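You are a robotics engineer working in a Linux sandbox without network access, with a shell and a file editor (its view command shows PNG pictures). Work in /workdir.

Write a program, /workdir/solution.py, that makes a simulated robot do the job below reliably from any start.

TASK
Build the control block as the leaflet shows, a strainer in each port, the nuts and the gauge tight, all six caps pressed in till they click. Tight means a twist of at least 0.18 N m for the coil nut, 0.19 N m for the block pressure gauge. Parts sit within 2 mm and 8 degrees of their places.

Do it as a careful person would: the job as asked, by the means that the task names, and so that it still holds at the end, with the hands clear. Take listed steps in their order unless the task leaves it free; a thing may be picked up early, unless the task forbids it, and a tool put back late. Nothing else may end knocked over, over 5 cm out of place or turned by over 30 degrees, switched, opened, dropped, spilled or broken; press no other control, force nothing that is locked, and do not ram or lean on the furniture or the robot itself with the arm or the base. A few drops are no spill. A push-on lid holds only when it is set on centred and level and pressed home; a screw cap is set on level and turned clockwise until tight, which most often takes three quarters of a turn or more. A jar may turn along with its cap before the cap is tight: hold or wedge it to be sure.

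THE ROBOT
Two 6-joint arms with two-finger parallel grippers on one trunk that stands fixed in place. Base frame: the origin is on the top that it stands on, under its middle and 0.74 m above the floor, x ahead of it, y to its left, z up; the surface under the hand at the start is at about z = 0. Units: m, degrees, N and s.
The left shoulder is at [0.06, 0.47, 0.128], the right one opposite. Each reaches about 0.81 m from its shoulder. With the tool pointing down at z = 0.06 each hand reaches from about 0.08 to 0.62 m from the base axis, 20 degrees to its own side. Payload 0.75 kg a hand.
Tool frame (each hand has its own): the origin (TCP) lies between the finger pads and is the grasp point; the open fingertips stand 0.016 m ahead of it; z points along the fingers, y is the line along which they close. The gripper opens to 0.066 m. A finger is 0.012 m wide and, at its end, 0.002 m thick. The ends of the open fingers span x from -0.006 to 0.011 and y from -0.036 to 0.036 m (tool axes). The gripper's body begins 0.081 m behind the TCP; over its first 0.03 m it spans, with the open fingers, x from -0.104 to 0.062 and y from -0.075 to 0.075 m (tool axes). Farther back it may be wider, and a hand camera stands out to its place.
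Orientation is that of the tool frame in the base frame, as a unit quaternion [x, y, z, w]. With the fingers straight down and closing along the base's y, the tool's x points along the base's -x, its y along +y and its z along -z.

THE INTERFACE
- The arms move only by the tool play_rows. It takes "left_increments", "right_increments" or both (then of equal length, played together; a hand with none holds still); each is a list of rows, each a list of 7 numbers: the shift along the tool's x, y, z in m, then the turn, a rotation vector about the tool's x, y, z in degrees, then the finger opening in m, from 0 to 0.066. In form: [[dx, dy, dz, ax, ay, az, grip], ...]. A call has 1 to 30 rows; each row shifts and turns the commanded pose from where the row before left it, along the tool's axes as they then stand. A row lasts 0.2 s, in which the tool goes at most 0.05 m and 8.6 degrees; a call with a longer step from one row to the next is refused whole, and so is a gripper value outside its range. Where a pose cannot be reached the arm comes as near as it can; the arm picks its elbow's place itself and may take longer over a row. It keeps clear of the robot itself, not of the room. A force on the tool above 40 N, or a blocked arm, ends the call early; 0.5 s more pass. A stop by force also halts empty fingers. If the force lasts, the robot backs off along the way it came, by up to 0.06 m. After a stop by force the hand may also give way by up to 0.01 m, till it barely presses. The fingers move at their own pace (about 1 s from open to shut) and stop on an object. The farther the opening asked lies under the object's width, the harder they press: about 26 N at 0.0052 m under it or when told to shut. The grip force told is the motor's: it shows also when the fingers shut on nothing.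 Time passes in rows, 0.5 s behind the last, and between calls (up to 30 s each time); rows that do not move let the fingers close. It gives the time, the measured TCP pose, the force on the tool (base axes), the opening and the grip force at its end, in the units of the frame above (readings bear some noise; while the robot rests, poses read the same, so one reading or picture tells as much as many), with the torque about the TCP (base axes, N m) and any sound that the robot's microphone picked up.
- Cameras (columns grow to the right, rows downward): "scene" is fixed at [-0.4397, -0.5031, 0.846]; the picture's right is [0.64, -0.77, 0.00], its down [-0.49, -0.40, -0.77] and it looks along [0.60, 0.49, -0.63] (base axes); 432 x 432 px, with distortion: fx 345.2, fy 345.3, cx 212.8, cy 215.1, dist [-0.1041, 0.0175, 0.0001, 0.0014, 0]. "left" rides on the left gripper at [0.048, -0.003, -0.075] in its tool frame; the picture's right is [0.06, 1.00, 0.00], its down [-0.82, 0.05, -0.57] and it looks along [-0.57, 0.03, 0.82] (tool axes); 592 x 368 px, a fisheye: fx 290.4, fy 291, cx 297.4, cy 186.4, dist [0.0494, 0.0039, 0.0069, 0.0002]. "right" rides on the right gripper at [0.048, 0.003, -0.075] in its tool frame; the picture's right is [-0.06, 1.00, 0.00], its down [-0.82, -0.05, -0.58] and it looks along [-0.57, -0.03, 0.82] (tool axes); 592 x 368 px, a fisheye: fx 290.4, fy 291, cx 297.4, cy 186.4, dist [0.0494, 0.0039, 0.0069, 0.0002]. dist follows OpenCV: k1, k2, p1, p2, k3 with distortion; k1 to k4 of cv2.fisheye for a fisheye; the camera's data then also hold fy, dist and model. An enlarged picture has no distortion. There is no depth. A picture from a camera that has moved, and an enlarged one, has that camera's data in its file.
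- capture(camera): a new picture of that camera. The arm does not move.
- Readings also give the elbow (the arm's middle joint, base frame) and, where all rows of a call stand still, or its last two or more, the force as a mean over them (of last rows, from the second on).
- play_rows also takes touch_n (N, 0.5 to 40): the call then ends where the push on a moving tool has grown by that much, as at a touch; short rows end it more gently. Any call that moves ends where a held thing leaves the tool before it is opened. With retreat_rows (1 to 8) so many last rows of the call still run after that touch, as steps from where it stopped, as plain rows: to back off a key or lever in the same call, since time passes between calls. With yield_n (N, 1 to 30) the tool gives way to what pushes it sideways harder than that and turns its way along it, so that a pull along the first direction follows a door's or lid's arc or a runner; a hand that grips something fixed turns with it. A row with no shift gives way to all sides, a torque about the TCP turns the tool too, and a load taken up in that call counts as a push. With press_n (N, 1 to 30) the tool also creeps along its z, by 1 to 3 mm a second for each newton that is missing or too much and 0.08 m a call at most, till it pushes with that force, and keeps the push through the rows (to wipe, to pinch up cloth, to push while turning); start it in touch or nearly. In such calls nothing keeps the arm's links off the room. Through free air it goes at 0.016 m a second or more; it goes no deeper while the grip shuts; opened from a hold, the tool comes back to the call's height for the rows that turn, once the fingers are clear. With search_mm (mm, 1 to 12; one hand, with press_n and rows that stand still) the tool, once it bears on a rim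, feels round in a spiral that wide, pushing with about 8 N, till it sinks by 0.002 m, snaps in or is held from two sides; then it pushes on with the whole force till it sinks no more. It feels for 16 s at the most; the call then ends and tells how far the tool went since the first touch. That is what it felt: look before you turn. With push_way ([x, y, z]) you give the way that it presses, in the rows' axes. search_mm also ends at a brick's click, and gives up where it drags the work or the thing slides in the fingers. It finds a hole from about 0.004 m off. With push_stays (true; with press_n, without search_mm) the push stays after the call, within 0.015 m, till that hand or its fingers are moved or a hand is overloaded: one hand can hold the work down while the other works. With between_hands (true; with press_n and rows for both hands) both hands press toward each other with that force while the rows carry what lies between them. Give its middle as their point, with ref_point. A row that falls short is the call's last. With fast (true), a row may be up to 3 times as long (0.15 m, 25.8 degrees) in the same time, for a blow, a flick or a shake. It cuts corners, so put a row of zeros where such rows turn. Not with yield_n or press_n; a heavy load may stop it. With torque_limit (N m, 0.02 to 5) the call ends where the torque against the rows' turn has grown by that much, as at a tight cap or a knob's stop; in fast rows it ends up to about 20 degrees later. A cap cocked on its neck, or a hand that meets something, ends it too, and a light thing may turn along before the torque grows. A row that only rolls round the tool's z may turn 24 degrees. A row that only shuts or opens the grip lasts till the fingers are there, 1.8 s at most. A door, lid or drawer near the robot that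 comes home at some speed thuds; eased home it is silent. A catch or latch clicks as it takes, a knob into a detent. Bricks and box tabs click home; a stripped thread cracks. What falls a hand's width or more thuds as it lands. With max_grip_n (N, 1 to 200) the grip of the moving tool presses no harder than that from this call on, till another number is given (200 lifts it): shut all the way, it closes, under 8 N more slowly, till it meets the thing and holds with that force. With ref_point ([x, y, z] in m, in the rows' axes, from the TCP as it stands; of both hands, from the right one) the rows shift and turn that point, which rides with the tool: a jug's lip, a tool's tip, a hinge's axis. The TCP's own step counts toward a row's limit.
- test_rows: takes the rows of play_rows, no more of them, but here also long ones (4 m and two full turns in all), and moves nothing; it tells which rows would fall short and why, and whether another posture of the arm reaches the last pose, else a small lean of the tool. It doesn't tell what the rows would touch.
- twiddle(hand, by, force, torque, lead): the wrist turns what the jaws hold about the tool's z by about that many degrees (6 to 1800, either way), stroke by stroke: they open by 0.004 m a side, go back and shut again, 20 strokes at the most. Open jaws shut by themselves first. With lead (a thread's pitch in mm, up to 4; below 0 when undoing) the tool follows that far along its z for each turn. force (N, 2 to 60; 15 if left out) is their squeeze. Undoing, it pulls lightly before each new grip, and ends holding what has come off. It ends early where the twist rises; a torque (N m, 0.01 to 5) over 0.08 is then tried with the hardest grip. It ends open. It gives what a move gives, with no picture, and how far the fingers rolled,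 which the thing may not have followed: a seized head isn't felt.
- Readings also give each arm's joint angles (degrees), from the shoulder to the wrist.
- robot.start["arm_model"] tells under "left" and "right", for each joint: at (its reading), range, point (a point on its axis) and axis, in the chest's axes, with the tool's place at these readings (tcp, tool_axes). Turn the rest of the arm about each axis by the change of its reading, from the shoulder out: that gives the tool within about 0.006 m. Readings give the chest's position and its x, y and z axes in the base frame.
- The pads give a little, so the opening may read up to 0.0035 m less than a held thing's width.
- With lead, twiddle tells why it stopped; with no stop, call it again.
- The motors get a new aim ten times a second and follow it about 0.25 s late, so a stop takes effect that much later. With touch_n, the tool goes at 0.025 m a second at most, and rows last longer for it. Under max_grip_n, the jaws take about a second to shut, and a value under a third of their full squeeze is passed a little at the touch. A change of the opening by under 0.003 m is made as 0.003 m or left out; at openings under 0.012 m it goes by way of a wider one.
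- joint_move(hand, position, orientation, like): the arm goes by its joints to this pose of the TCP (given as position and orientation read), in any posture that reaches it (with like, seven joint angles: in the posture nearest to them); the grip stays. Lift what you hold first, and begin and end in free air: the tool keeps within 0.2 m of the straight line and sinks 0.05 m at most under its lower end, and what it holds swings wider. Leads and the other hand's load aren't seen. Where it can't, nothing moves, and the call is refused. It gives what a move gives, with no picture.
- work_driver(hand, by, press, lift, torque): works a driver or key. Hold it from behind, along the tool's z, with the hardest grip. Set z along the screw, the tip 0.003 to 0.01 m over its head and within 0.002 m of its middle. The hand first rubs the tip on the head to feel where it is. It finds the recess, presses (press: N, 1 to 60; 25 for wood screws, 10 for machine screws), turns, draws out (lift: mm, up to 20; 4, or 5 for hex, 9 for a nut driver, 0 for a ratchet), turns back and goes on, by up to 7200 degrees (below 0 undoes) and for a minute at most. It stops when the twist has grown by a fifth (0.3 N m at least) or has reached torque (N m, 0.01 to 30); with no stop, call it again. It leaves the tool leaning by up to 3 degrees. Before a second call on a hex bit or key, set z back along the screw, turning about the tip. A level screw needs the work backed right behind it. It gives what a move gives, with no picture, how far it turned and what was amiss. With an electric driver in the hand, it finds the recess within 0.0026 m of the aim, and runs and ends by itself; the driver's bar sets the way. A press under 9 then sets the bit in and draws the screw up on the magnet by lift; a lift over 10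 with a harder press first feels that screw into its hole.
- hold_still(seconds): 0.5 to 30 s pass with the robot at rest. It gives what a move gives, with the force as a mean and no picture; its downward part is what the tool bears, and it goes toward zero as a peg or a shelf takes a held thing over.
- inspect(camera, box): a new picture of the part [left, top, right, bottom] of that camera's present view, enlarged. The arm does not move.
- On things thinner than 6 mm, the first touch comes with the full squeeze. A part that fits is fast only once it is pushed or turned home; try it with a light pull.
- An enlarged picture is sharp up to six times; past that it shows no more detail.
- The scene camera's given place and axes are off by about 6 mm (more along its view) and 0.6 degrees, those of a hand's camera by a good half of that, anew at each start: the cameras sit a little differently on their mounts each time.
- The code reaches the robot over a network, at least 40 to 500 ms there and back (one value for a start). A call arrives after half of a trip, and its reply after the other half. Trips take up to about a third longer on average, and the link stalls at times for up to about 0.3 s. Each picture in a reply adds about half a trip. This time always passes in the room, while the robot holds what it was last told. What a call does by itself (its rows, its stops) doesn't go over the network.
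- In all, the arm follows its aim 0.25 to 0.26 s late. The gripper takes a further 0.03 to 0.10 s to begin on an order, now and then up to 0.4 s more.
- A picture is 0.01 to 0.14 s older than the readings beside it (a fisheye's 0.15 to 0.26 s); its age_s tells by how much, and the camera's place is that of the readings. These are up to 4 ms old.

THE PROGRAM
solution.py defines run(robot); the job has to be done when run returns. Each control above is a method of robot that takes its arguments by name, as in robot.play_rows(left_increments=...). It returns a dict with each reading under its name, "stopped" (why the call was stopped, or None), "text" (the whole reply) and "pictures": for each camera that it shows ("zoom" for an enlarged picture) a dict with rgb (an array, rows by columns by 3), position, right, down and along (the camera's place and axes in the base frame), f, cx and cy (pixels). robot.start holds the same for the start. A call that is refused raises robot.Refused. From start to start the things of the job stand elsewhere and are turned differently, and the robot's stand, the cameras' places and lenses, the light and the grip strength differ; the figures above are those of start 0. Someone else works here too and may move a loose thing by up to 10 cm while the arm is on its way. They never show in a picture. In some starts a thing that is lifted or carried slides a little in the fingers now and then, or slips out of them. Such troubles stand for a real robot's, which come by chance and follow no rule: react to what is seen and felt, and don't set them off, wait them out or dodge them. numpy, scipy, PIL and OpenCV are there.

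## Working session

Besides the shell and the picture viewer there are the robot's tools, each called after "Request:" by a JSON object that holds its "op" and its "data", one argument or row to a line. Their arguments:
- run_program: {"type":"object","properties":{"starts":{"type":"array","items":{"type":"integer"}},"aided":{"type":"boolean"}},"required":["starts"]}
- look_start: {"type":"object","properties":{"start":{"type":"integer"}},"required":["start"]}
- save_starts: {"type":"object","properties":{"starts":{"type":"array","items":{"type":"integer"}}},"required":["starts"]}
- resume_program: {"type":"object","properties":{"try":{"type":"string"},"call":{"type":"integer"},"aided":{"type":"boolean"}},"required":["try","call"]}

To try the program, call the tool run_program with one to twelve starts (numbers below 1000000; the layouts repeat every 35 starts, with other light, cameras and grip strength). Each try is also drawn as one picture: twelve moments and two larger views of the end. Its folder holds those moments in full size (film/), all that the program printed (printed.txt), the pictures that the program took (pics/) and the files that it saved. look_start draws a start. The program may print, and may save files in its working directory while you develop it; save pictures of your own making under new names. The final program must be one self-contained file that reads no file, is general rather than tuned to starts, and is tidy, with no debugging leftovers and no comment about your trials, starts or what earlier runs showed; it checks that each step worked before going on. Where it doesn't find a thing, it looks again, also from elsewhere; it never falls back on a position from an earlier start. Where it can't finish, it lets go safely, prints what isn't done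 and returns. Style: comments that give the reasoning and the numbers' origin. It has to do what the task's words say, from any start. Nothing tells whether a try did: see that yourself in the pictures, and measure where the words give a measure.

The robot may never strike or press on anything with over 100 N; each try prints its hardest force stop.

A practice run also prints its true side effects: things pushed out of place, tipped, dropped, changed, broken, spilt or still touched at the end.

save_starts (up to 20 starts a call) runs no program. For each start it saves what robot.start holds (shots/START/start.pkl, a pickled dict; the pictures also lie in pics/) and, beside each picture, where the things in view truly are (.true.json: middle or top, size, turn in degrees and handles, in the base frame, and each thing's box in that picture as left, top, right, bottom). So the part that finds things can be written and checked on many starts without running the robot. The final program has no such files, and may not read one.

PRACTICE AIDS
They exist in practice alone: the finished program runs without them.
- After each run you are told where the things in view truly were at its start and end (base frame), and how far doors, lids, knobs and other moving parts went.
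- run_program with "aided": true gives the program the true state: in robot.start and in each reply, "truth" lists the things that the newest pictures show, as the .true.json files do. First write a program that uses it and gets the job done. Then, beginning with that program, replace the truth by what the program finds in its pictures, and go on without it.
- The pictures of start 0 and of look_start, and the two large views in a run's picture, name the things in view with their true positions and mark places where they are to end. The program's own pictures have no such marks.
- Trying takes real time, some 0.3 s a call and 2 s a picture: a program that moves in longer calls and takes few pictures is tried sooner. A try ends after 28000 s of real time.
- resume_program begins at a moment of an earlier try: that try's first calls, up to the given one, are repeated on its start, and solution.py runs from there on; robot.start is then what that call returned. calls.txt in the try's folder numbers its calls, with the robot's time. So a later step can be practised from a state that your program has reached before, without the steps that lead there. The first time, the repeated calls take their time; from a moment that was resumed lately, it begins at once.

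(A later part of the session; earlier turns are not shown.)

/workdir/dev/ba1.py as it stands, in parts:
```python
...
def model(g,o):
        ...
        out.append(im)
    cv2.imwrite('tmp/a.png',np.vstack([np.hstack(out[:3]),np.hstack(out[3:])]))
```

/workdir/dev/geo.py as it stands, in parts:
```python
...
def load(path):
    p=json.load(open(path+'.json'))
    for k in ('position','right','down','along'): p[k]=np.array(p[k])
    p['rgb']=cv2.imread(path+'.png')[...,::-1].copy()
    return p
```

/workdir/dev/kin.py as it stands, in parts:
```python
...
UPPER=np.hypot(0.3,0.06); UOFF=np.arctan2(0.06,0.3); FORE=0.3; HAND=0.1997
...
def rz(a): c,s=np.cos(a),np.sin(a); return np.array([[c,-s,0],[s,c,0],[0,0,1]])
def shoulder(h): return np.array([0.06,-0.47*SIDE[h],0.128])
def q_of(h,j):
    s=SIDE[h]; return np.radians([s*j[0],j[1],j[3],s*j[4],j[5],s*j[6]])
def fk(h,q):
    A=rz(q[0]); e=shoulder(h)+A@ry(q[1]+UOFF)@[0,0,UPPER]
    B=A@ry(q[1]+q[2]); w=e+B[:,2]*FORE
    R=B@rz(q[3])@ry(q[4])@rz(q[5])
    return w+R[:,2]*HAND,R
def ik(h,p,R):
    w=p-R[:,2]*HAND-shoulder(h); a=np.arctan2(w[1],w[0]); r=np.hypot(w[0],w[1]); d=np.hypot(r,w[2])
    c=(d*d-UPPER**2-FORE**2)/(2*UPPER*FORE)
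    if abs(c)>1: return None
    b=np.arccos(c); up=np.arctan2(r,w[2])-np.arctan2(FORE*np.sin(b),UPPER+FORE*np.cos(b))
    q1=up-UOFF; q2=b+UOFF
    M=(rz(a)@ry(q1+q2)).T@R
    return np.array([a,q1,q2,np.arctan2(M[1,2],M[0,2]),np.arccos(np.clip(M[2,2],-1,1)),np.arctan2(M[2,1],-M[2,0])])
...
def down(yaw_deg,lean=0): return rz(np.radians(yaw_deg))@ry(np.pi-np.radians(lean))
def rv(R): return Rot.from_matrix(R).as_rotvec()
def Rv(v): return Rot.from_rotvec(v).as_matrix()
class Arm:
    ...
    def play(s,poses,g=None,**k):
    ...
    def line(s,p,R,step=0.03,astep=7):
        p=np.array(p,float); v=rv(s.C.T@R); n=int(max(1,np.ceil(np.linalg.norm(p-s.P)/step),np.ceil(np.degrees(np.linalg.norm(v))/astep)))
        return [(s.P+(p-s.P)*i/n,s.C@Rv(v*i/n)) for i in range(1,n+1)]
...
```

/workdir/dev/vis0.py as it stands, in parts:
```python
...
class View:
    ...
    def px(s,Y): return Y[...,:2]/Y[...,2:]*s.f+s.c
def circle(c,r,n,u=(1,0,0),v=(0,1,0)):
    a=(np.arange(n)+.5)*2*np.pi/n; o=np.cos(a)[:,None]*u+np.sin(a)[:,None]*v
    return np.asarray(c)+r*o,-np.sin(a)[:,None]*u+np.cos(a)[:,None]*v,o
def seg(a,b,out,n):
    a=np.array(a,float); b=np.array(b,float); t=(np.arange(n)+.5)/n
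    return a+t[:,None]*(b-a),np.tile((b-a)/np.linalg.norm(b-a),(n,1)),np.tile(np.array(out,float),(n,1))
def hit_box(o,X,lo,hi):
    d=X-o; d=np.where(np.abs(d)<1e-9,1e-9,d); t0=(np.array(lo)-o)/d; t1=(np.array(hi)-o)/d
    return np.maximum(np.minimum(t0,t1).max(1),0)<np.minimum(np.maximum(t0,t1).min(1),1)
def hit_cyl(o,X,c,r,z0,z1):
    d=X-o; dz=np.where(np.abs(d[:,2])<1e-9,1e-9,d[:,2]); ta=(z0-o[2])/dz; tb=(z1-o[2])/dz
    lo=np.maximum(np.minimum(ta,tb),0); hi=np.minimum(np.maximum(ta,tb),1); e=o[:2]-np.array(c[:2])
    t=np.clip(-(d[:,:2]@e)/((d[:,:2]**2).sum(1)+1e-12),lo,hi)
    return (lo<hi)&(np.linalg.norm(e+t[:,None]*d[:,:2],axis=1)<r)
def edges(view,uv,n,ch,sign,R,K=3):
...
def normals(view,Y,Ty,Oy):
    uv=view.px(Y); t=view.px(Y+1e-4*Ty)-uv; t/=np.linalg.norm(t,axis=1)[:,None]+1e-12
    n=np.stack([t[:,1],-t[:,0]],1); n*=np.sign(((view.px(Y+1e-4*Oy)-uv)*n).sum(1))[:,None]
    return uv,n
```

```bash
cd /workdir; ls runs; python3 - <<'EOF'
import sys,glob; sys.path.insert(0,'/workdir/dev')
from kin import *; import pickle
np.set_printoptions(precision=2,suppress=True,linewidth=200)
for f in sorted(glob.glob('runs/00[789]*/log.pkl'))[:2]:
    log=pickle.load(open(f,'rb')); print(f)
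    for h in ('left','right'):
        B={e['tag'][1:]:np.degrees(q_of(h,e['r'][h+'_joint angles'])-ik(h,e['P'],e['C'])) for e in log if e['h']==h and e.get('tag',[0])[0]=='back'}
        print(h,'half band',np.array([(B[j,1][j]-B[j,-1][j])/2 for j in range(6)]),'mid',np.array([(B[j,1][j]+B[j,-1][j])/2 for j in range(6)]))
    for m in ('appr','dither','creep'):
        print(m,' '.join(str(((np.array(e['r']['left_position'])-e['P'])*1000).round(1)) for e in log if e.get('tag',[0])[0]==m))
EOF
```

```text
002_start2
003_start2
004_start2
005_start2
006_start2
007_start4
007_start7
007_start9
runs/007_start4/log.pkl
left half band [0.05 0.6  0.35 0.25 0.35 0.2 ] mid [ 0.07  0.46  0.35  0.25 -0.11  0.22]
right half band [0.1  0.85 0.65 0.15 0.3  0.4 ] mid [ 0.01  0.31 -0.29  0.05  0.18  0.01]
appr [2.4 2.3 3.8] [3.  1.8 4. ] [3.2 2.1 4.4] [4.2 1.2 4.9] [3.1 2.3 4.1] [3.2 2.6 3.4]
dither [ 1.5  1.1 -2.6] [ 0.8  0.2 -1.8] [ 1.8  2.  -2.1] [ 1.9  2.3 -3.2] [ 0.9  1.  -0.4] [ 2.3  0.3 -0.1]
creep [2.9 2.5 3. ] [3.  2.6 3. ] [2.8 2.5 2.7] [ 2.3  0.5 -0.4] [ 2.2  0.7 -0.5] [ 1.9  0.7 -0.5]
runs/007_start7/log.pkl
left half band [0.25 0.6  0.45 0.05 0.45 0.5 ] mid [ 0.17  0.16  0.45  0.25  0.09 -0.18]
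right half band [ 0.1   0.8   0.35  0.15 -0.05  0.35] mid [ 0.21  0.16  0.21 -0.15  0.13 -0.04]
appr [3.5 1.3 3.4] [3.1 2.7 5.3] [4.  1.8 5.5] [4.5 2.2 6.2] [3.6 1.7 3.8] [2.6 1.9 5.7]
dither [ 1.8 -0.3 -1.5] [ 0.5  1.  -0.8] [ 1.4  1.  -1.1] [ 2.3  0.8 -1.4] [2.2 1.4 0.8] [1.5 1.3 0.4]
creep [2.4 2.  5.2] [2.  2.1 4.6] [1.8 2.1 4.2] [1.5 1.2 0.5] [1.6 1.1 0.7] [1.6 1.  0.8]
```

```bash
cd /workdir
cat > dev/fitter.py <<'EOF'
from vis0 import *
LUM,WARM=0,1
class Lines:
    def __init__(s): s.E=[]
    def add(s,e,ch,sg): s.E.append((*e,np.full(len(e[0]),ch),np.full(len(e[0]),sg)))
    def out(s): return [np.concatenate(z) for z in zip(*s.E)]
TOP=.056
PORTS=[np.array([-.036,-.0024+.065*k,TOP]) for k in (1,0,-1)]; STEMS=[np.array([.0252,.0302+.065*k,.127]) for k in (1,0,-1)]; GP=np.array([.025,-.102,TOP])
def block_model(o):
    L=Lines(); T=TOP; c=.0011
    for p in PORTS: L.add(circle(p,.0072,24),LUM,-1)
    L.add(circle(GP,.00645,24),LUM,-1)
    for s in STEMS:
        L.add(circle(s,.00645,16),LUM,1); d=(o-s)[:2]; a=np.arctan2(d[1],d[0]); b=np.arccos(min(1,.0065/np.linalg.norm(d)))
        for sg in (-1,1):
            n=np.array([np.cos(a+sg*b),np.sin(a+sg*b),0]); L.add(seg(s+n*.0065-[0,0,.059],s+n*.0065-[0,0,.02],n,8),LUM,0)
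    for ax,n in ((0,50),(1,20)):
        P=lambda v,l,z:(v,l,z) if ax==0 else (l,v,z)
        for sg in (-1,1):
            v=sg*(.055,.135)[ax]; l=(.129,.049)[ax]; k=(o[ax]-v)*sg/(o[2]-T)
            v,z=(v-sg*c,T) if k<-1 else (v,T-c) if k<0 else (v,.012)
            L.add(seg(P(v,-l,z),P(v,l,z),P(sg,0,0),n),WARM,1)
            v=sg*(.0649,.1598)[ax]; l=(.156,.061)[ax]; z=.012 if (o[ax]-v)*sg<0 else 0
            L.add(seg(P(v,-l,z),P(v,l,z),P(sg,0,0),n),LUM,-1)
    for a in (-1,1):
        for b in (-1,1): L.add(circle((a*.054,b*.149,.012),.0075,12),LUM,1)
    if o[0]<.036: L.add(seg((.0461,-.059,T),(.0461,.1247,T),(-1,0,0),30),LUM,-1)
    E=L.out(); X=E[0]; Xs=X+(o-X)/np.linalg.norm(o-X,axis=1)[:,None]*0.003
    h=hit_box(o,Xs,(-.0535,-.1335,0),(.0535,.1335,T-.0002))|hit_box(o,Xs,(.0464,-.06,0),(.05,.126,.079))
    for s in STEMS: h|=hit_cyl(o,Xs,s,.0062,0,.1267)|hit_cyl(o,Xs,s,.015,0,T+.007)
    return [e[~h] for e in E]
def project(view,model,pose):
    R,t=pose; X,T,O,ch,sg=model(-t@R); Y=X@R.T+t
    ok=Y[:,2]>.02; X,Y,T,O,ch,sg=(a[ok] for a in (X,Y,T,O,ch,sg))
    uv,n=normals(view,Y,T@R.T,O@R.T); ok=(uv>5).all(1)&(uv<586).all(1)
    iu=np.clip(uv,0,591).astype(int); ok&=view.mask[iu[:,1],iu[:,0]]==0
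    return X[ok],uv[ok],n[ok],ch[ok],sg[ok]
def fit(view,model,pose,sigma,radii,x=None):
    sigma=np.asarray(sigma,float); x=np.zeros(len(sigma)) if x is None else np.array(x,float)
    for R in radii:
        X,uv,n,ch,sg=project(view,model,pose(x))
        if len(X)<8: return x,0,0
        off,st=edges(view,uv,n,ch,sg,R); J=[]
        for d in np.eye(len(x))*1e-5:
            A,t=pose(x+d); J.append(((view.px(X@A.T+t)-uv)*n).sum(1)/1e-5)
        J=np.array(J).T; dx=np.zeros(len(x)); q=st/(st+8)*(st/(st.max(1,keepdims=True)+1e-6))**.5
        for s in np.geomspace(R/1.5,max(R/5,.45),6):
            r=off-(J@dx)[:,None]; w=q*np.exp(-.5*(r/s)**2); w=w/(w.sum(1,keepdims=True)+.1); W=w.sum(1)/(s*s*4)
            m=(w*off).sum(1)/(w.sum(1)+1e-12); H=J.T@(J*W[:,None])+np.diag(sigma**-2)
            dx=np.linalg.solve(H,J.T@(W*m)-x/sigma**2)
        x=x+dx
    good=((np.abs(off-(J@dx)[:,None])<1)&(st>3)).any(1)
    return x,good.sum(),good.mean()
def holes(view):
    lum=view.ch[...,0]; bg=cv2.morphologyEx(lum,cv2.MORPH_CLOSE,np.ones((61,61),np.uint8)); m=(lum<.45*bg).astype(np.uint8); out=[]
    for c in cv2.findContours(m,cv2.RETR_LIST,cv2.CHAIN_APPROX_NONE)[0]:
        if len(c)<16: continue
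        (x,y),(a,b),_=cv2.fitEllipse(c); A=cv2.contourArea(c)
        if b<90 and a>4 and abs(A/(np.pi*a*b/4)-1)<.06: out.append((x,y,np.sqrt(a*b)))
    return out
EOF
cat > dev/k1.py <<'EOF'
import sys; sys.path.insert(0,'/workdir/dev')
from fitter import *; import pickle,itertools
np.set_printoptions(precision=2,suppress=True,linewidth=200)
res={}
for run in ('007_start4','007_start7','007_start9'):
    log=pickle.load(open(f'runs/{run}/log.pkl','rb')); out=[]
    for e in log:
        if 'pic' not in e: continue
        v=View(e['pic']); v.mask=cv2.dilate(cv2.morphologyEx((v.ch[...,0]<70).astype(np.uint8),cv2.MORPH_OPEN,np.ones((45,45),np.uint8)),np.ones((25,25),np.uint8)); v.mask[:230]=0
        H=[]
        for x,y,d in holes(v):
            r=np.r_[(np.array([x,y])-v.c)/v.f,1]; w=v.R@r; t=(TOP-v.p[2])/w[2]
            if t>0 and .008<d*t/v.f<.02: H.append(v.p+t*w)
        best=(0,0,None); M=PORTS+[GP]
        for a,b in itertools.combinations(H,2):
            for m,n in itertools.permutations(M,2):
                yaw=np.angle(complex(*(b-a)[:2])/complex(*(n-m)[:2]))
                if abs(np.linalg.norm(a-b)/np.linalg.norm(m-n)-1)>.12 or abs(yaw)>.2: continue
                B=rz(yaw); org=(a+b)/2-B@(m+n)/2; piv=(m+n)/2
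                def pose(x): 
                    R=B@Rv(x[3:]); return v.R.T@R,v.R.T@(org+B@piv-R@piv+x[:3]-v.p)
                x,k,fr=fit(v,block_model,pose,[.02]*3+[.06]*3,[14,10,6,3,2])
                if k>best[0]: best=(k,fr,pose(x))
            if best[1]>.8: break
        if best[1]>.6: out.append({k:e[k] for k in ('h','q','p','R','P','C')}|dict(cam=(v.R,v.p),pose=best[2],n=best[0]))
        print('%d/%.2f'%best[:2],end=' ')
    print(); res[run]=out
pickle.dump(res,open('tmp/k1.pkl','wb'))
EOF
time python3 dev/k1.py
```

```text
26/0.07 389/0.90 261/0.96 313/0.92 316/0.88 243/0.90 27/0.09 304/0.97 52/0.35 0/0.00 211/0.97 42/0.14 0/0.00 368/0.87 287/0.96 0/0.00 237/0.89 242/0.91 233/0.89 246/0.92 231/0.88 244/0.91 243/0.92 243/0.90 244/0.92 243/0.91 243/0.90 244/0.91 294/0.94 266/0.81 341/0.92 339/0.93 299/0.95 344/0.91 209/0.95 291/0.91 263/0.96 180/0.97 338/0.95 216/0.92 126/0.98 238/0.83 282/0.95 375/0.94 
0/0.00 359/0.94 304/0.94 284/0.96 309/0.95 263/0.89 0/0.00 320/0.96 63/0.32 0/0.00 234/0.96 0/0.00 213/0.91 382/0.90 302/0.96 0/0.00 292/0.92 295/0.90 296/0.91 298/0.91 298/0.91 298/0.92 297/0.92 301/0.92 303/0.92 300/0.92 296/0.91 289/0.92 282/0.98 248/0.95 323/0.89 316/0.92 232/0.86 336/0.88 204/0.87 306/0.90 260/0.93 156/0.85 312/0.91 215/0.90 81/0.73 208/0.95 264/0.91 277/0.78 
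0/0.00 310/0.88 261/0.88 294/0.81 267/0.80 226/0.84 0/0.00 287/0.92 0/0.00 0/0.00 210/0.94 0/0.00 0/0.00 0/0.00 272/0.90 0/0.00 231/0.90 236/0.88 0/0.00 235/0.87 241/0.89 232/0.88 0/0.00 241/0.89 230/0.88 232/0.89 0/0.00 229/0.87 278/0.96 341/0.95 315/0.95 283/0.95 260/0.88 348/0.95 213/0.86 293/0.91 274/0.97 192/0.91 319/0.98 226/0.92 115/1.00 242/0.89 301/0.97 326/0.92 
real	0m6.953s
user	0m6.817s
sys	0m0.268s
```

```bash
cd /workdir; cat > dev/k2.py <<'EOF'
import sys; sys.path.insert(0,'/workdir/dev')
from fitter import *; import pickle
from scipy.optimize import least_squares
np.set_printoptions(precision=2,suppress=True,linewidth=200)
D=pickle.load(open('tmp/k1.pkl','rb'))
def frames(h,q):
    S=shoulder(h); A=rz(q[0]); e=S+A@ry(q[1]+UOFF)@[0,0,UPPER]; B=A@ry(q[1]+q[2]); w=e+B[:,2]*FORE; C=B@rz(q[3]); R=C@ry(q[4])@rz(q[5])
    return np.array([S,S,e,w,w,w]),np.array([[0,0,1],A[:,1],A[:,1],B[:,2],C[:,1],R[:,2]]),w+R[:,2]*HAND,R
def grav(h,q):
    P,A,p,R=frames(h,q); ms=[(.8,(P[1]+P[2])/2+(P[2]-P[1])*.2,2),(.7,(P[2]+P[3])/2,3),(.75,P[3]+R@[-.015,0,.09],6)]
    return np.array([sum(m*9.81*np.cross(c-P[j],[0,0,-1])@A[j] for m,c,n in ms if j<n) for j in range(6)])
for run,E in D.items():
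  E=[e for e in E if e['n']>150]
  for e in E:
    e['g']=grav(e['h'],e['q']); e['d']=np.degrees(ik(e['h'],e['P'],e['C'])-e['q'])
    Rc,pc=e['cam']; e['tc']=(e['R'].T@Rc,e['R'].T@(pc-e['p']))
  TC={h:(Rot.from_matrix([e['tc'][0] for e in E if e['h']==h]).mean().as_matrix(),np.mean([e['tc'][1] for e in E if e['h']==h],0)) for h in SIDE}
  for e in E:
    Rc,pc=e['cam']; R=Rc@TC[e['h']][0].T; e['qq']=ik(e['h'],pc-R@TC[e['h']][1],R)
  for mode in (0,1,2,3):
    def res(x,show=False):
        r=[]; B=rz(x[2]); org=np.array([x[0],x[1],0])
        for e in E:
            a=x[3:33] if e['h']=='left' else x[33:63]
            q=e['qq']+a[:6]+(mode>0)*a[12:18]*e['g']+(mode>1)*a[18:24]*np.tanh(e['d']/.3)
            p,R=fk(e['h'],q)
            if mode>2: S=shoulder(e['h']); Q=Rv([a[24],a[25],0]); p=S+Q@(p-S)+a[26:29]; R=Q@R
            Rc=R@TC[e['h']][0]@Rv(a[9:12]); pc=p+R@(TC[e['h']][1]+a[6:9])
            Rb,tb=e['pose']; Rm=B@Rb.T; pm=org-Rm@tb; f=np.array([0,0,.1])
            r.append(np.r_[(pc+Rc@f-pm-Rm@f)*1000,np.degrees(rv(Rc@Rm.T))*3])
        if show: return np.array(r)
        s=np.r_[[.04]*6,[.002]*3,[.004]*3,[.005,.005,.005,.03,.03,.1],[.01]*6,[.01]*2,[.003]*4]
        return np.r_[np.ravel(r),x[3:33]/s*.3,x[33:]/s*.3]
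    o=least_squares(res,np.r_[.32,.05,np.zeros(61)],x_scale=.01,max_nfev=8); r=res(o.x,True)
    print(run,mode,'rms mm',r[:,:3].std(0),'deg',r[:,3:].std(0)/3,'block',o.x[:2]*1000,np.degrees(o.x[2]).round(2))
    if mode==2:
        for a in (o.x[3:33],o.x[33:]): print('   off',np.degrees(a[:6]),'cam',a[6:9]*1000,np.degrees(a[9:12]),'sag',np.degrees(a[13:18]),'play',np.degrees(a[18:24]))
        if run.endswith('7'): print((r[[i for i,e in enumerate(E) if e['h']=='left']][-12:]*[1,1,1,1/3,1/3,1/3]).round(1).T)
EOF
time python3 dev/k2.py
```

```text
007_start4 0 rms mm [0.2 0.2 0.3] deg [0.06 0.08 0.05] block [321.91 -29.14] 0.2
007_start4 1 rms mm [0.19 0.18 0.3 ] deg [0.06 0.08 0.05] block [322.29 -29.14] 0.19
007_start4 2 rms mm [0.19 0.18 0.24] deg [0.06 0.08 0.05] block [322.23 -29.26] 0.16
   off [-0.46  0.62 -0.08  1.5  -0.6   0.62] cam [-0.09 -0.52  0.69] [-0.05  0.34  0.25] sag [-0.02 -0.01 -0.08  0.05 -0.32] play [-0.03 -0.01 -0.01 -0.03  0.   -0.03]
   off [ 0.41  0.59 -0.13 -0.7  -0.88  0.26] cam [ 5.35  2.43 -3.81] [-0.06 -0.28 -0.22] sag [-0.03 -0.05 -0.17  0.35 -0.35] play [ 0.01  0.05  0.04 -0.01  0.02  0.02]
007_start4 3 rms mm [0.15 0.17 0.15] deg [0.06 0.07 0.03] block [321.68 -29.03] 0.16
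007_start7 0 rms mm [0.22 0.22 0.25] deg [0.06 0.07 0.03] block [324.55 -34.47] -0.3
007_start7 1 rms mm [0.22 0.21 0.22] deg [0.06 0.07 0.03] block [325.19 -34.49] -0.33
007_start7 2 rms mm [0.21 0.21 0.21] deg [0.06 0.07 0.03] block [325.2  -34.39] -0.32
   off [-0.42  0.83 -0.77 -0.05 -1.42  4.1 ] cam [1.68 1.54 1.83] [0.21 0.28 0.23] sag [-0.02 -0.01  0.1   0.25  0.12] play [ 0.01 -0.   -0.01 -0.04 -0.02  0.  ]
   off [ 0.69  0.71 -0.17 -3.37 -0.67  2.83] cam [-3.86 -0.72  2.91] [-0.38  0.05  0.08] sag [-0.04 -0.04 -0.18 -0.05  0.75] play [-0.01  0.02 -0.   -0.02 -0.01  0.02]
[[ 0.  -0.1  0.1 -0.1  0.2  0.  -0.  -0.1  0.1 -0.2 -0.1  0.2]
 [ 0.  -0.1  0.1 -0.2  0.2  0.   0.   0.1 -0.1 -0.2  0.1  0.2]
 [ 0.1  0.2  0.   0.   0.  -0.1 -0.1  0.1  0.2 -0.1  0.2 -0. ]
 [-0.  -0.   0.   0.   0.   0.  -0.   0.   0.  -0.   0.   0. ]
 [-0.   0.   0.  -0.   0.  -0.1 -0.  -0.  -0.  -0.1 -0.  -0. ]
 [-0.   0.   0.  -0.  -0.   0.  -0.   0.   0.   0.   0.  -0. ]]
007_start7 3 rms mm [0.2  0.19 0.18] deg [0.06 0.06 0.03] block [324.68 -34.47] -0.35
007_start9 0 rms mm [0.18 0.26 0.27] deg [0.07 0.08 0.03] block [314.91 -30.6 ] -0.37
007_start9 1 rms mm [0.17 0.25 0.24] deg [0.07 0.08 0.03] block [315.2  -30.54] -0.37
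007_start9 2 rms mm [0.18 0.24 0.2 ] deg [0.07 0.08 0.03] block [315.04 -30.6 ] -0.36
   off [-1.66  0.41  0.4   3.24  0.11  1.66] cam [ 2.23  3.02 -3.39] [ 0.09 -0.01 -0.03] sag [-0.02 -0.09  0.33  0.29 -0.64] play [-0.01  0.01  0.03 -0.06 -0.04  0.05]
   off [-0.69  0.35  0.1   0.92  2.6   1.  ] cam [-2.81  1.7   1.66] [ 0.13 -0.17 -0.14] sag [-0.01 -0.12 -0.2  -0.05  0.88] play [ 0.01 -0.01  0.02  0.01  0.01 -0.  ]
007_start9 3 rms mm [0.18 0.23 0.17] deg [0.07 0.08 0.03] block [315.39 -30.1 ] -0.37
real	0m12.356s
user	0m17.188s
sys	0m0.069s
```

```bash
cd /workdir
python3 - <<'EOF'
import sys,glob; sys.path.insert(0,'/workdir/dev')
import kin; from kin import *; import pickle
from scipy.optimize import least_squares
D=[]
for f in glob.glob('runs/007*/log.pkl'):
    for e in pickle.load(open(f,'rb')):
        if 'r' in e: h=e['h']; D.append((h,q_of(h,e['r'][h+'_joint angles']),np.array(e['r'][h+'_position']),Rot.from_quat(e['r'][h+'_orientation']).as_matrix()))
def res(x):
    kin.UPPER,kin.UOFF,kin.FORE,kin.HAND=x[:4]
    return np.array([fk(h,q)[0]+fk(h,q)[1]@[x[4],x[5],0]-p for h,q,p,R in D]).ravel()*1000
o=least_squares(res,[UPPER,UOFF,FORE,HAND,0,0],x_scale=.01); print(o.x,np.degrees(o.x[1]),o.fun.std())
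r=np.degrees([rv(fk(h,q)[1].T@R) for h,q,p,R in D]); print(r.mean(0),r.std(0))
EOF
cat > solution.py <<'EOF'
import sys; sys.path.insert(0,'/workdir/dev')
from kin import *
import pickle,time
def run(robot):
    log=[]; t0=time.time()
    A=Arm(robot,'right',log); L=Arm(robot,'left',log)
    def jm(a,q,g=None,hold=2):
        q0=ik(a.h,a.P,a.C); n=1
        while True:
            Ps=[fk(a.h,q0+(q-q0)*i/n) for i in range(n+1)]
            if all(np.linalg.norm(x[0]-y[0])<.04 and np.degrees(np.linalg.norm(rv(x[1].T@y[1])))<7 for x,y in zip(Ps,Ps[1:])): break
            n+=1
        a.play(Ps[1:]+[Ps[-1]]*hold,g)
    jm(A,ik('right',np.array([0.3,-0.47,0.3]),down(0)))
    q0=ik('left',np.array([.27,.0,.16]),down(-60)); jm(L,q0)
    for js in ((0,2,4),(1,3,5)):
        q=q0.copy()
        for n,s in ((12,1),(24,-1),(24,1),(12,-1)):
            for i in range(n):
                for j in js: q[j]+=np.radians(s*(.15 if j==1 else .1))
                L.play([fk('left',q)]); log[-1]['tag']=js
    pickle.dump(log,open('log.pkl','wb')); print('real',time.time()-t0)
EOF
```

```text
[ 3.05920489e-01  1.96308753e-01  2.99864694e-01  1.99719441e-01
 -8.88387694e-05 -4.31223645e-05] 11.247663055496458 0.24722821672948297
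[ 0.00347856 -0.05144093 -0.00841426] [0.05292494 0.06669606 0.07000451]
```

Request:
{"op": "run_program", "data": {
  "starts": [7]
}}

```text
start 7: the program ran to its end; ended at 156 s after 146 calls; force stops 0; side effects: none; picture: runs/008_start7/film.png
truly, at the start (base frame, m): coil spacer middle [0.31, 0.233, 0.005], turned 155.0 degrees; valve coil middle [0.212, -0.076, 0.022], turned 171.0 degrees; port strainer middle [0.154, -0.129, 0.011], turned -60.0 degrees; coil spacer middle [0.582, 0.282, 0.005], turned -18.0 degrees; valve coil middle [0.402, 0.188, 0.022], turned 113.0 degrees; port strainer middle [0.453, 0.049, 0.011], turned -10.0 degrees; coil spacer middle [0.391, 0.291, 0.005], turned -176.0 degrees; valve coil middle [0.061, 0.288, 0.022], turned -160.0 degrees; port strainer middle [0.206, -0.352, 0.011], turned -152.0 degrees; coil nut middle [0.297, 0.47, 0.007], turned 169.0 degrees; terminal cap middle [0.195, -0.158, 0.01], turned 162.0 degrees; block port cap middle [0.405, -0.074, 0.012], turned -2.0 degrees; coil nut middle [0.479, 0.287, 0.007], turned -33.0 degrees; terminal cap middle [0.128, -0.068, 0.01], turned 0.0 degrees; block port cap middle [0.41, -0.164, 0.012], turned -69.0 degrees; coil nut middle [0.257, 0.182, 0.007], turned 145.0 degrees
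truly, at the end (base frame, m): coil spacer middle [0.31, 0.233, 0.005], turned 155.0 degrees; valve coil middle [0.212, -0.076, 0.022], turned 171.0 degrees; port strainer middle [0.154, -0.129, 0.011], turned -60.0 degrees; coil spacer middle [0.582, 0.282, 0.005], turned -18.0 degrees; valve coil middle [0.402, 0.188, 0.022], turned 113.0 degrees; port strainer middle [0.453, 0.049, 0.011], turned -10.0 degrees; coil spacer middle [0.391, 0.291, 0.005], turned -176.0 degrees; valve coil middle [0.061, 0.288, 0.022], turned -160.0 degrees; port strainer middle [0.206, -0.352, 0.011], turned -152.0 degrees; coil nut middle [0.297, 0.47, 0.007], turned 169.0 degrees; terminal cap middle [0.195, -0.158, 0.01], turned 162.0 degrees; block port cap middle [0.405, -0.074, 0.012], turned -2.0 degrees; coil nut middle [0.479, 0.287, 0.007], turned -33.0 degrees; terminal cap middle [0.128, -0.068, 0.01], turned 0.0 degrees; block port cap middle [0.41, -0.164, 0.012], turned -69.0 degrees; coil nut middle [0.257, 0.182, 0.007], turned 145.0 degrees
real 97.88319396972656
```

```bash
cd /workdir; python3 -c "import matplotlib; print(matplotlib.__version__)"; cat > dev/t1.py <<'EOF'
import sys,glob; sys.path.insert(0,'/workdir/dev')
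from kin import *; import pickle,cv2
log=[e for e in pickle.load(open(sorted(glob.glob('runs/008*/log.pkl'))[0],'rb')) if 'tag' in e]
def fuse(r,h):
    q=q_of(h,r[h+'_joint angles']); p,R=fk(h,q); J=np.array([np.r_[fk(h,q+d)[0]-p,rv(fk(h,q+d)[1]@R.T)]/1e-6 for d in np.eye(6)*1e-6]).T
    e=np.r_[r[h+'_position']-p,rv(Rot.from_quat(r[h+'_orientation']).as_matrix()@R.T)]; w=np.r_[[1/.00008]*3,[1/.0007]*3]
    return q+np.linalg.lstsq(np.vstack([J*w[:,None],np.eye(6)/.0006]),np.r_[e*w,np.zeros(6)],rcond=None)[0]
C=np.degrees([ik('left',e['P'],e['C']) for e in log]); Q=np.degrees([fuse(e['r'],'left') for e in log])
im=np.full((6*170,1200,3),255,np.uint8)
for j in range(6):
    y0=j*170+85
    for k in (-1,0,1): cv2.line(im,(0,y0+k*45),(1200,y0+k*45),(220,220,220))
    for A,c in ((C,(255,0,0)),(Q,(0,0,255))):
        for i in range(len(A)): cv2.circle(im,(10+i*8,int(y0-(A[i,j]-C[-1,j])*45)),2,c,-1)
    cv2.putText(im,str(j),(0,y0-60),0,.6,(0,0,0))
cv2.imwrite('tmp/a.png',im)
EOF
python3 dev/t1.py
```

```text
Traceback (most recent call last):
  File "<string>", line 1, in <module>
    import matplotlib; print(matplotlib.__version__)
    ^^^^^^^^^^^^^^^^^
ModuleNotFoundError: No module named 'matplotlib'
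```

View /workdir/tmp/a.png

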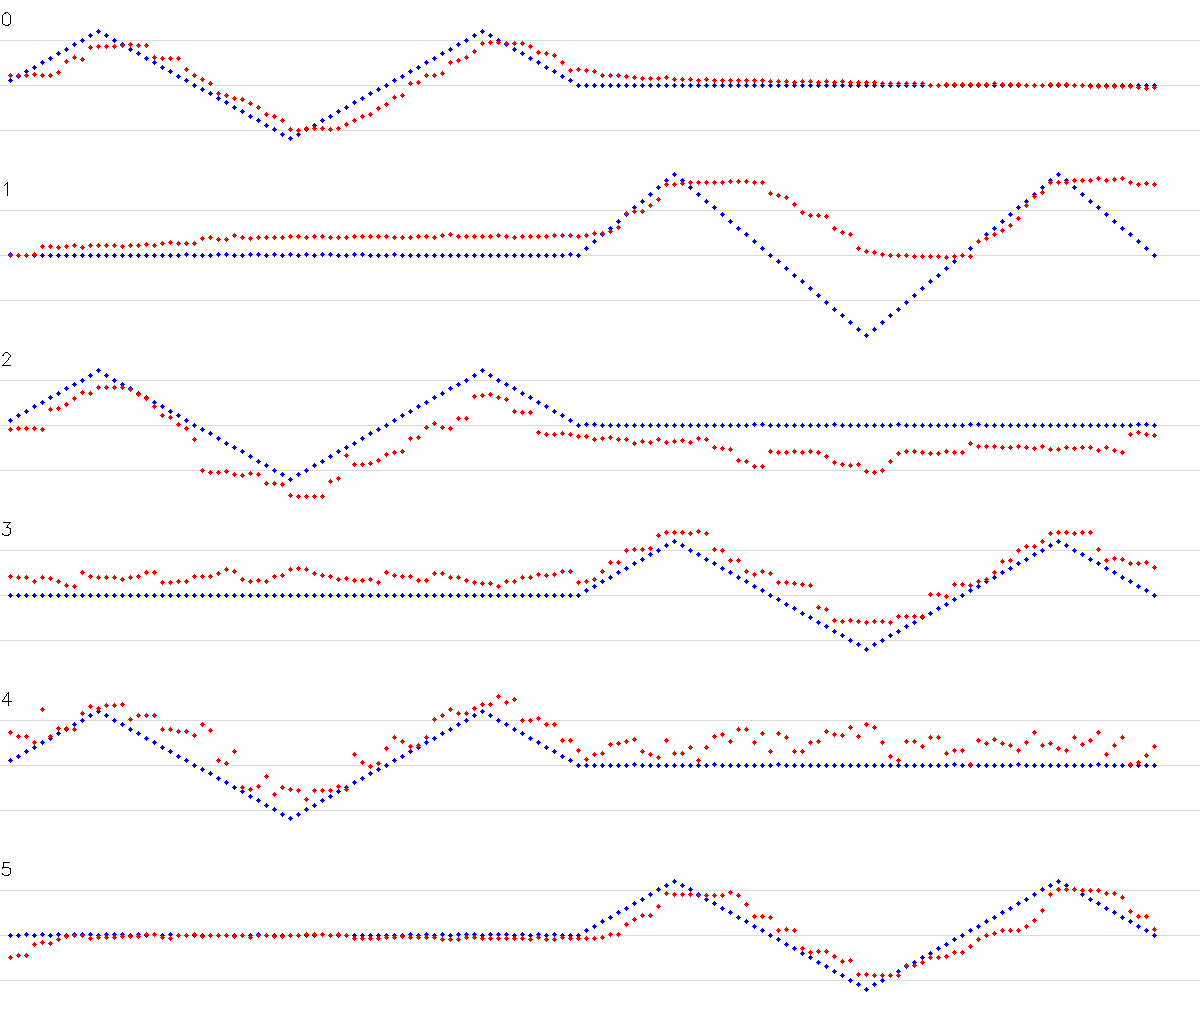

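```bash
cd /workdir; ls; ls dev; wc -l dev/*.py; cat dev/kin.py
```

```text
dev
pics
runs
shots
solution.py
start0
tmp
__pycache__
ba0.py
ba1.py
fitter.py
geo.py
k1.py
k2.py
kin.py
t1.py
vis0.py
   52 dev/ba0.py
   85 dev/ba1.py
   60 dev/fitter.py
   25 dev/geo.py
   28 dev/k1.py
   38 dev/k2.py
   51 dev/kin.py
   16 dev/t1.py
   42 dev/vis0.py
  397 total
import numpy as np
from scipy.spatial.transform import Rotation as Rot
SIDE={'left':-1.0,'right':1.0}
UPPER=np.hypot(0.3,0.06); UOFF=np.arctan2(0.06,0.3); FORE=0.3; HAND=0.1997
def rx(a): c,s=np.cos(a),np.sin(a); return np.array([[1,0,0],[0,c,-s],[0,s,c]])
def ry(a): c,s=np.cos(a),np.sin(a); return np.array([[c,0,s],[0,1,0],[-s,0,c]])
def rz(a): c,s=np.cos(a),np.sin(a); return np.array([[c,-s,0],[s,c,0],[0,0,1]])
def shoulder(h): return np.array([0.06,-0.47*SIDE[h],0.128])
def q_of(h,j):
    s=SIDE[h]; return np.radians([s*j[0],j[1],j[3],s*j[4],j[5],s*j[6]])
def fk(h,q):
    A=rz(q[0]); e=shoulder(h)+A@ry(q[1]+UOFF)@[0,0,UPPER]
    B=A@ry(q[1]+q[2]); w=e+B[:,2]*FORE
    R=B@rz(q[3])@ry(q[4])@rz(q[5])
    return w+R[:,2]*HAND,R
def ik(h,p,R):
    w=p-R[:,2]*HAND-shoulder(h); a=np.arctan2(w[1],w[0]); r=np.hypot(w[0],w[1]); d=np.hypot(r,w[2])
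    c=(d*d-UPPER**2-FORE**2)/(2*UPPER*FORE)
    if abs(c)>1: return None
    b=np.arccos(c); up=np.arctan2(r,w[2])-np.arctan2(FORE*np.sin(b),UPPER+FORE*np.cos(b))
    q1=up-UOFF; q2=b+UOFF
    M=(rz(a)@ry(q1+q2)).T@R
    return np.array([a,q1,q2,np.arctan2(M[1,2],M[0,2]),np.arccos(np.clip(M[2,2],-1,1)),np.arctan2(M[2,1],-M[2,0])])
DOWN=ry(np.pi)
def down(yaw_deg,lean=0): return rz(np.radians(yaw_deg))@ry(np.pi-np.radians(lean))
def rv(R): return Rot.from_matrix(R).as_rotvec()
def Rv(v): return Rot.from_rotvec(v).as_matrix()
class Arm:
    def __init__(s,robot,h,log):
        s.robot=robot; s.h=h; s.log=log; s.read(robot.start); s.P=s.p.copy(); s.C=s.R.copy(); s.g=0.066
    def read(s,r):
        h=s.h; s.r=r; s.p=np.array(r[h+'_position']); s.R=Rot.from_quat(r[h+'_orientation']).as_matrix(); s.q=q_of(h,r[h+'_joint angles'])
        s.F=np.array(r.get(h+'_mean force',r[h+'_wrist_force'])); s.w=r[h+'_gripper_width']
    def play(s,poses,g=None,**k):
        if g is not None: s.g=g
        rows=[]
        for p,R in poses:
            rows.append([*(s.C.T@(p-s.P)),*np.degrees(rv(s.C.T@R)),s.g]); s.P=p.copy(); s.C=R.copy()
        for i in range(0,len(rows),30):
            r=s.robot.play_rows(**{s.h+'_increments':[list(map(float,x)) for x in rows[i:i+30]]},**k); s.read(r)
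            if r['stopped']: print('STOP',r['stopped']); break
        s.log.append(dict(h=s.h,P=s.P,C=s.C,r={k:v for k,v in r.items() if k!='pictures'}))
        return r
    def line(s,p,R,step=0.03,astep=7):
        p=np.array(p,float); v=rv(s.C.T@R); n=int(max(1,np.ceil(np.linalg.norm(p-s.P)/step),np.ceil(np.degrees(np.linalg.norm(v))/astep)))
        return [(s.P+(p-s.P)*i/n,s.C@Rv(v*i/n)) for i in range(1,n+1)]
    def go(s,p,R,g=None,step=0.03,**k):
        L=s.line(p,R,step); return s.play(L+[L[-1]]*(0 if k else 2),g,**k)
    def look(s,box=(148,36,444,332)):
        r=s.robot.inspect(camera=s.h,box=list(box)); p=r['pictures']['zoom']
        s.log.append(dict(h=s.h,pic=p,P=s.P,C=s.C,p=s.p,R=s.R,q=s.q,w=s.w)); return p
```

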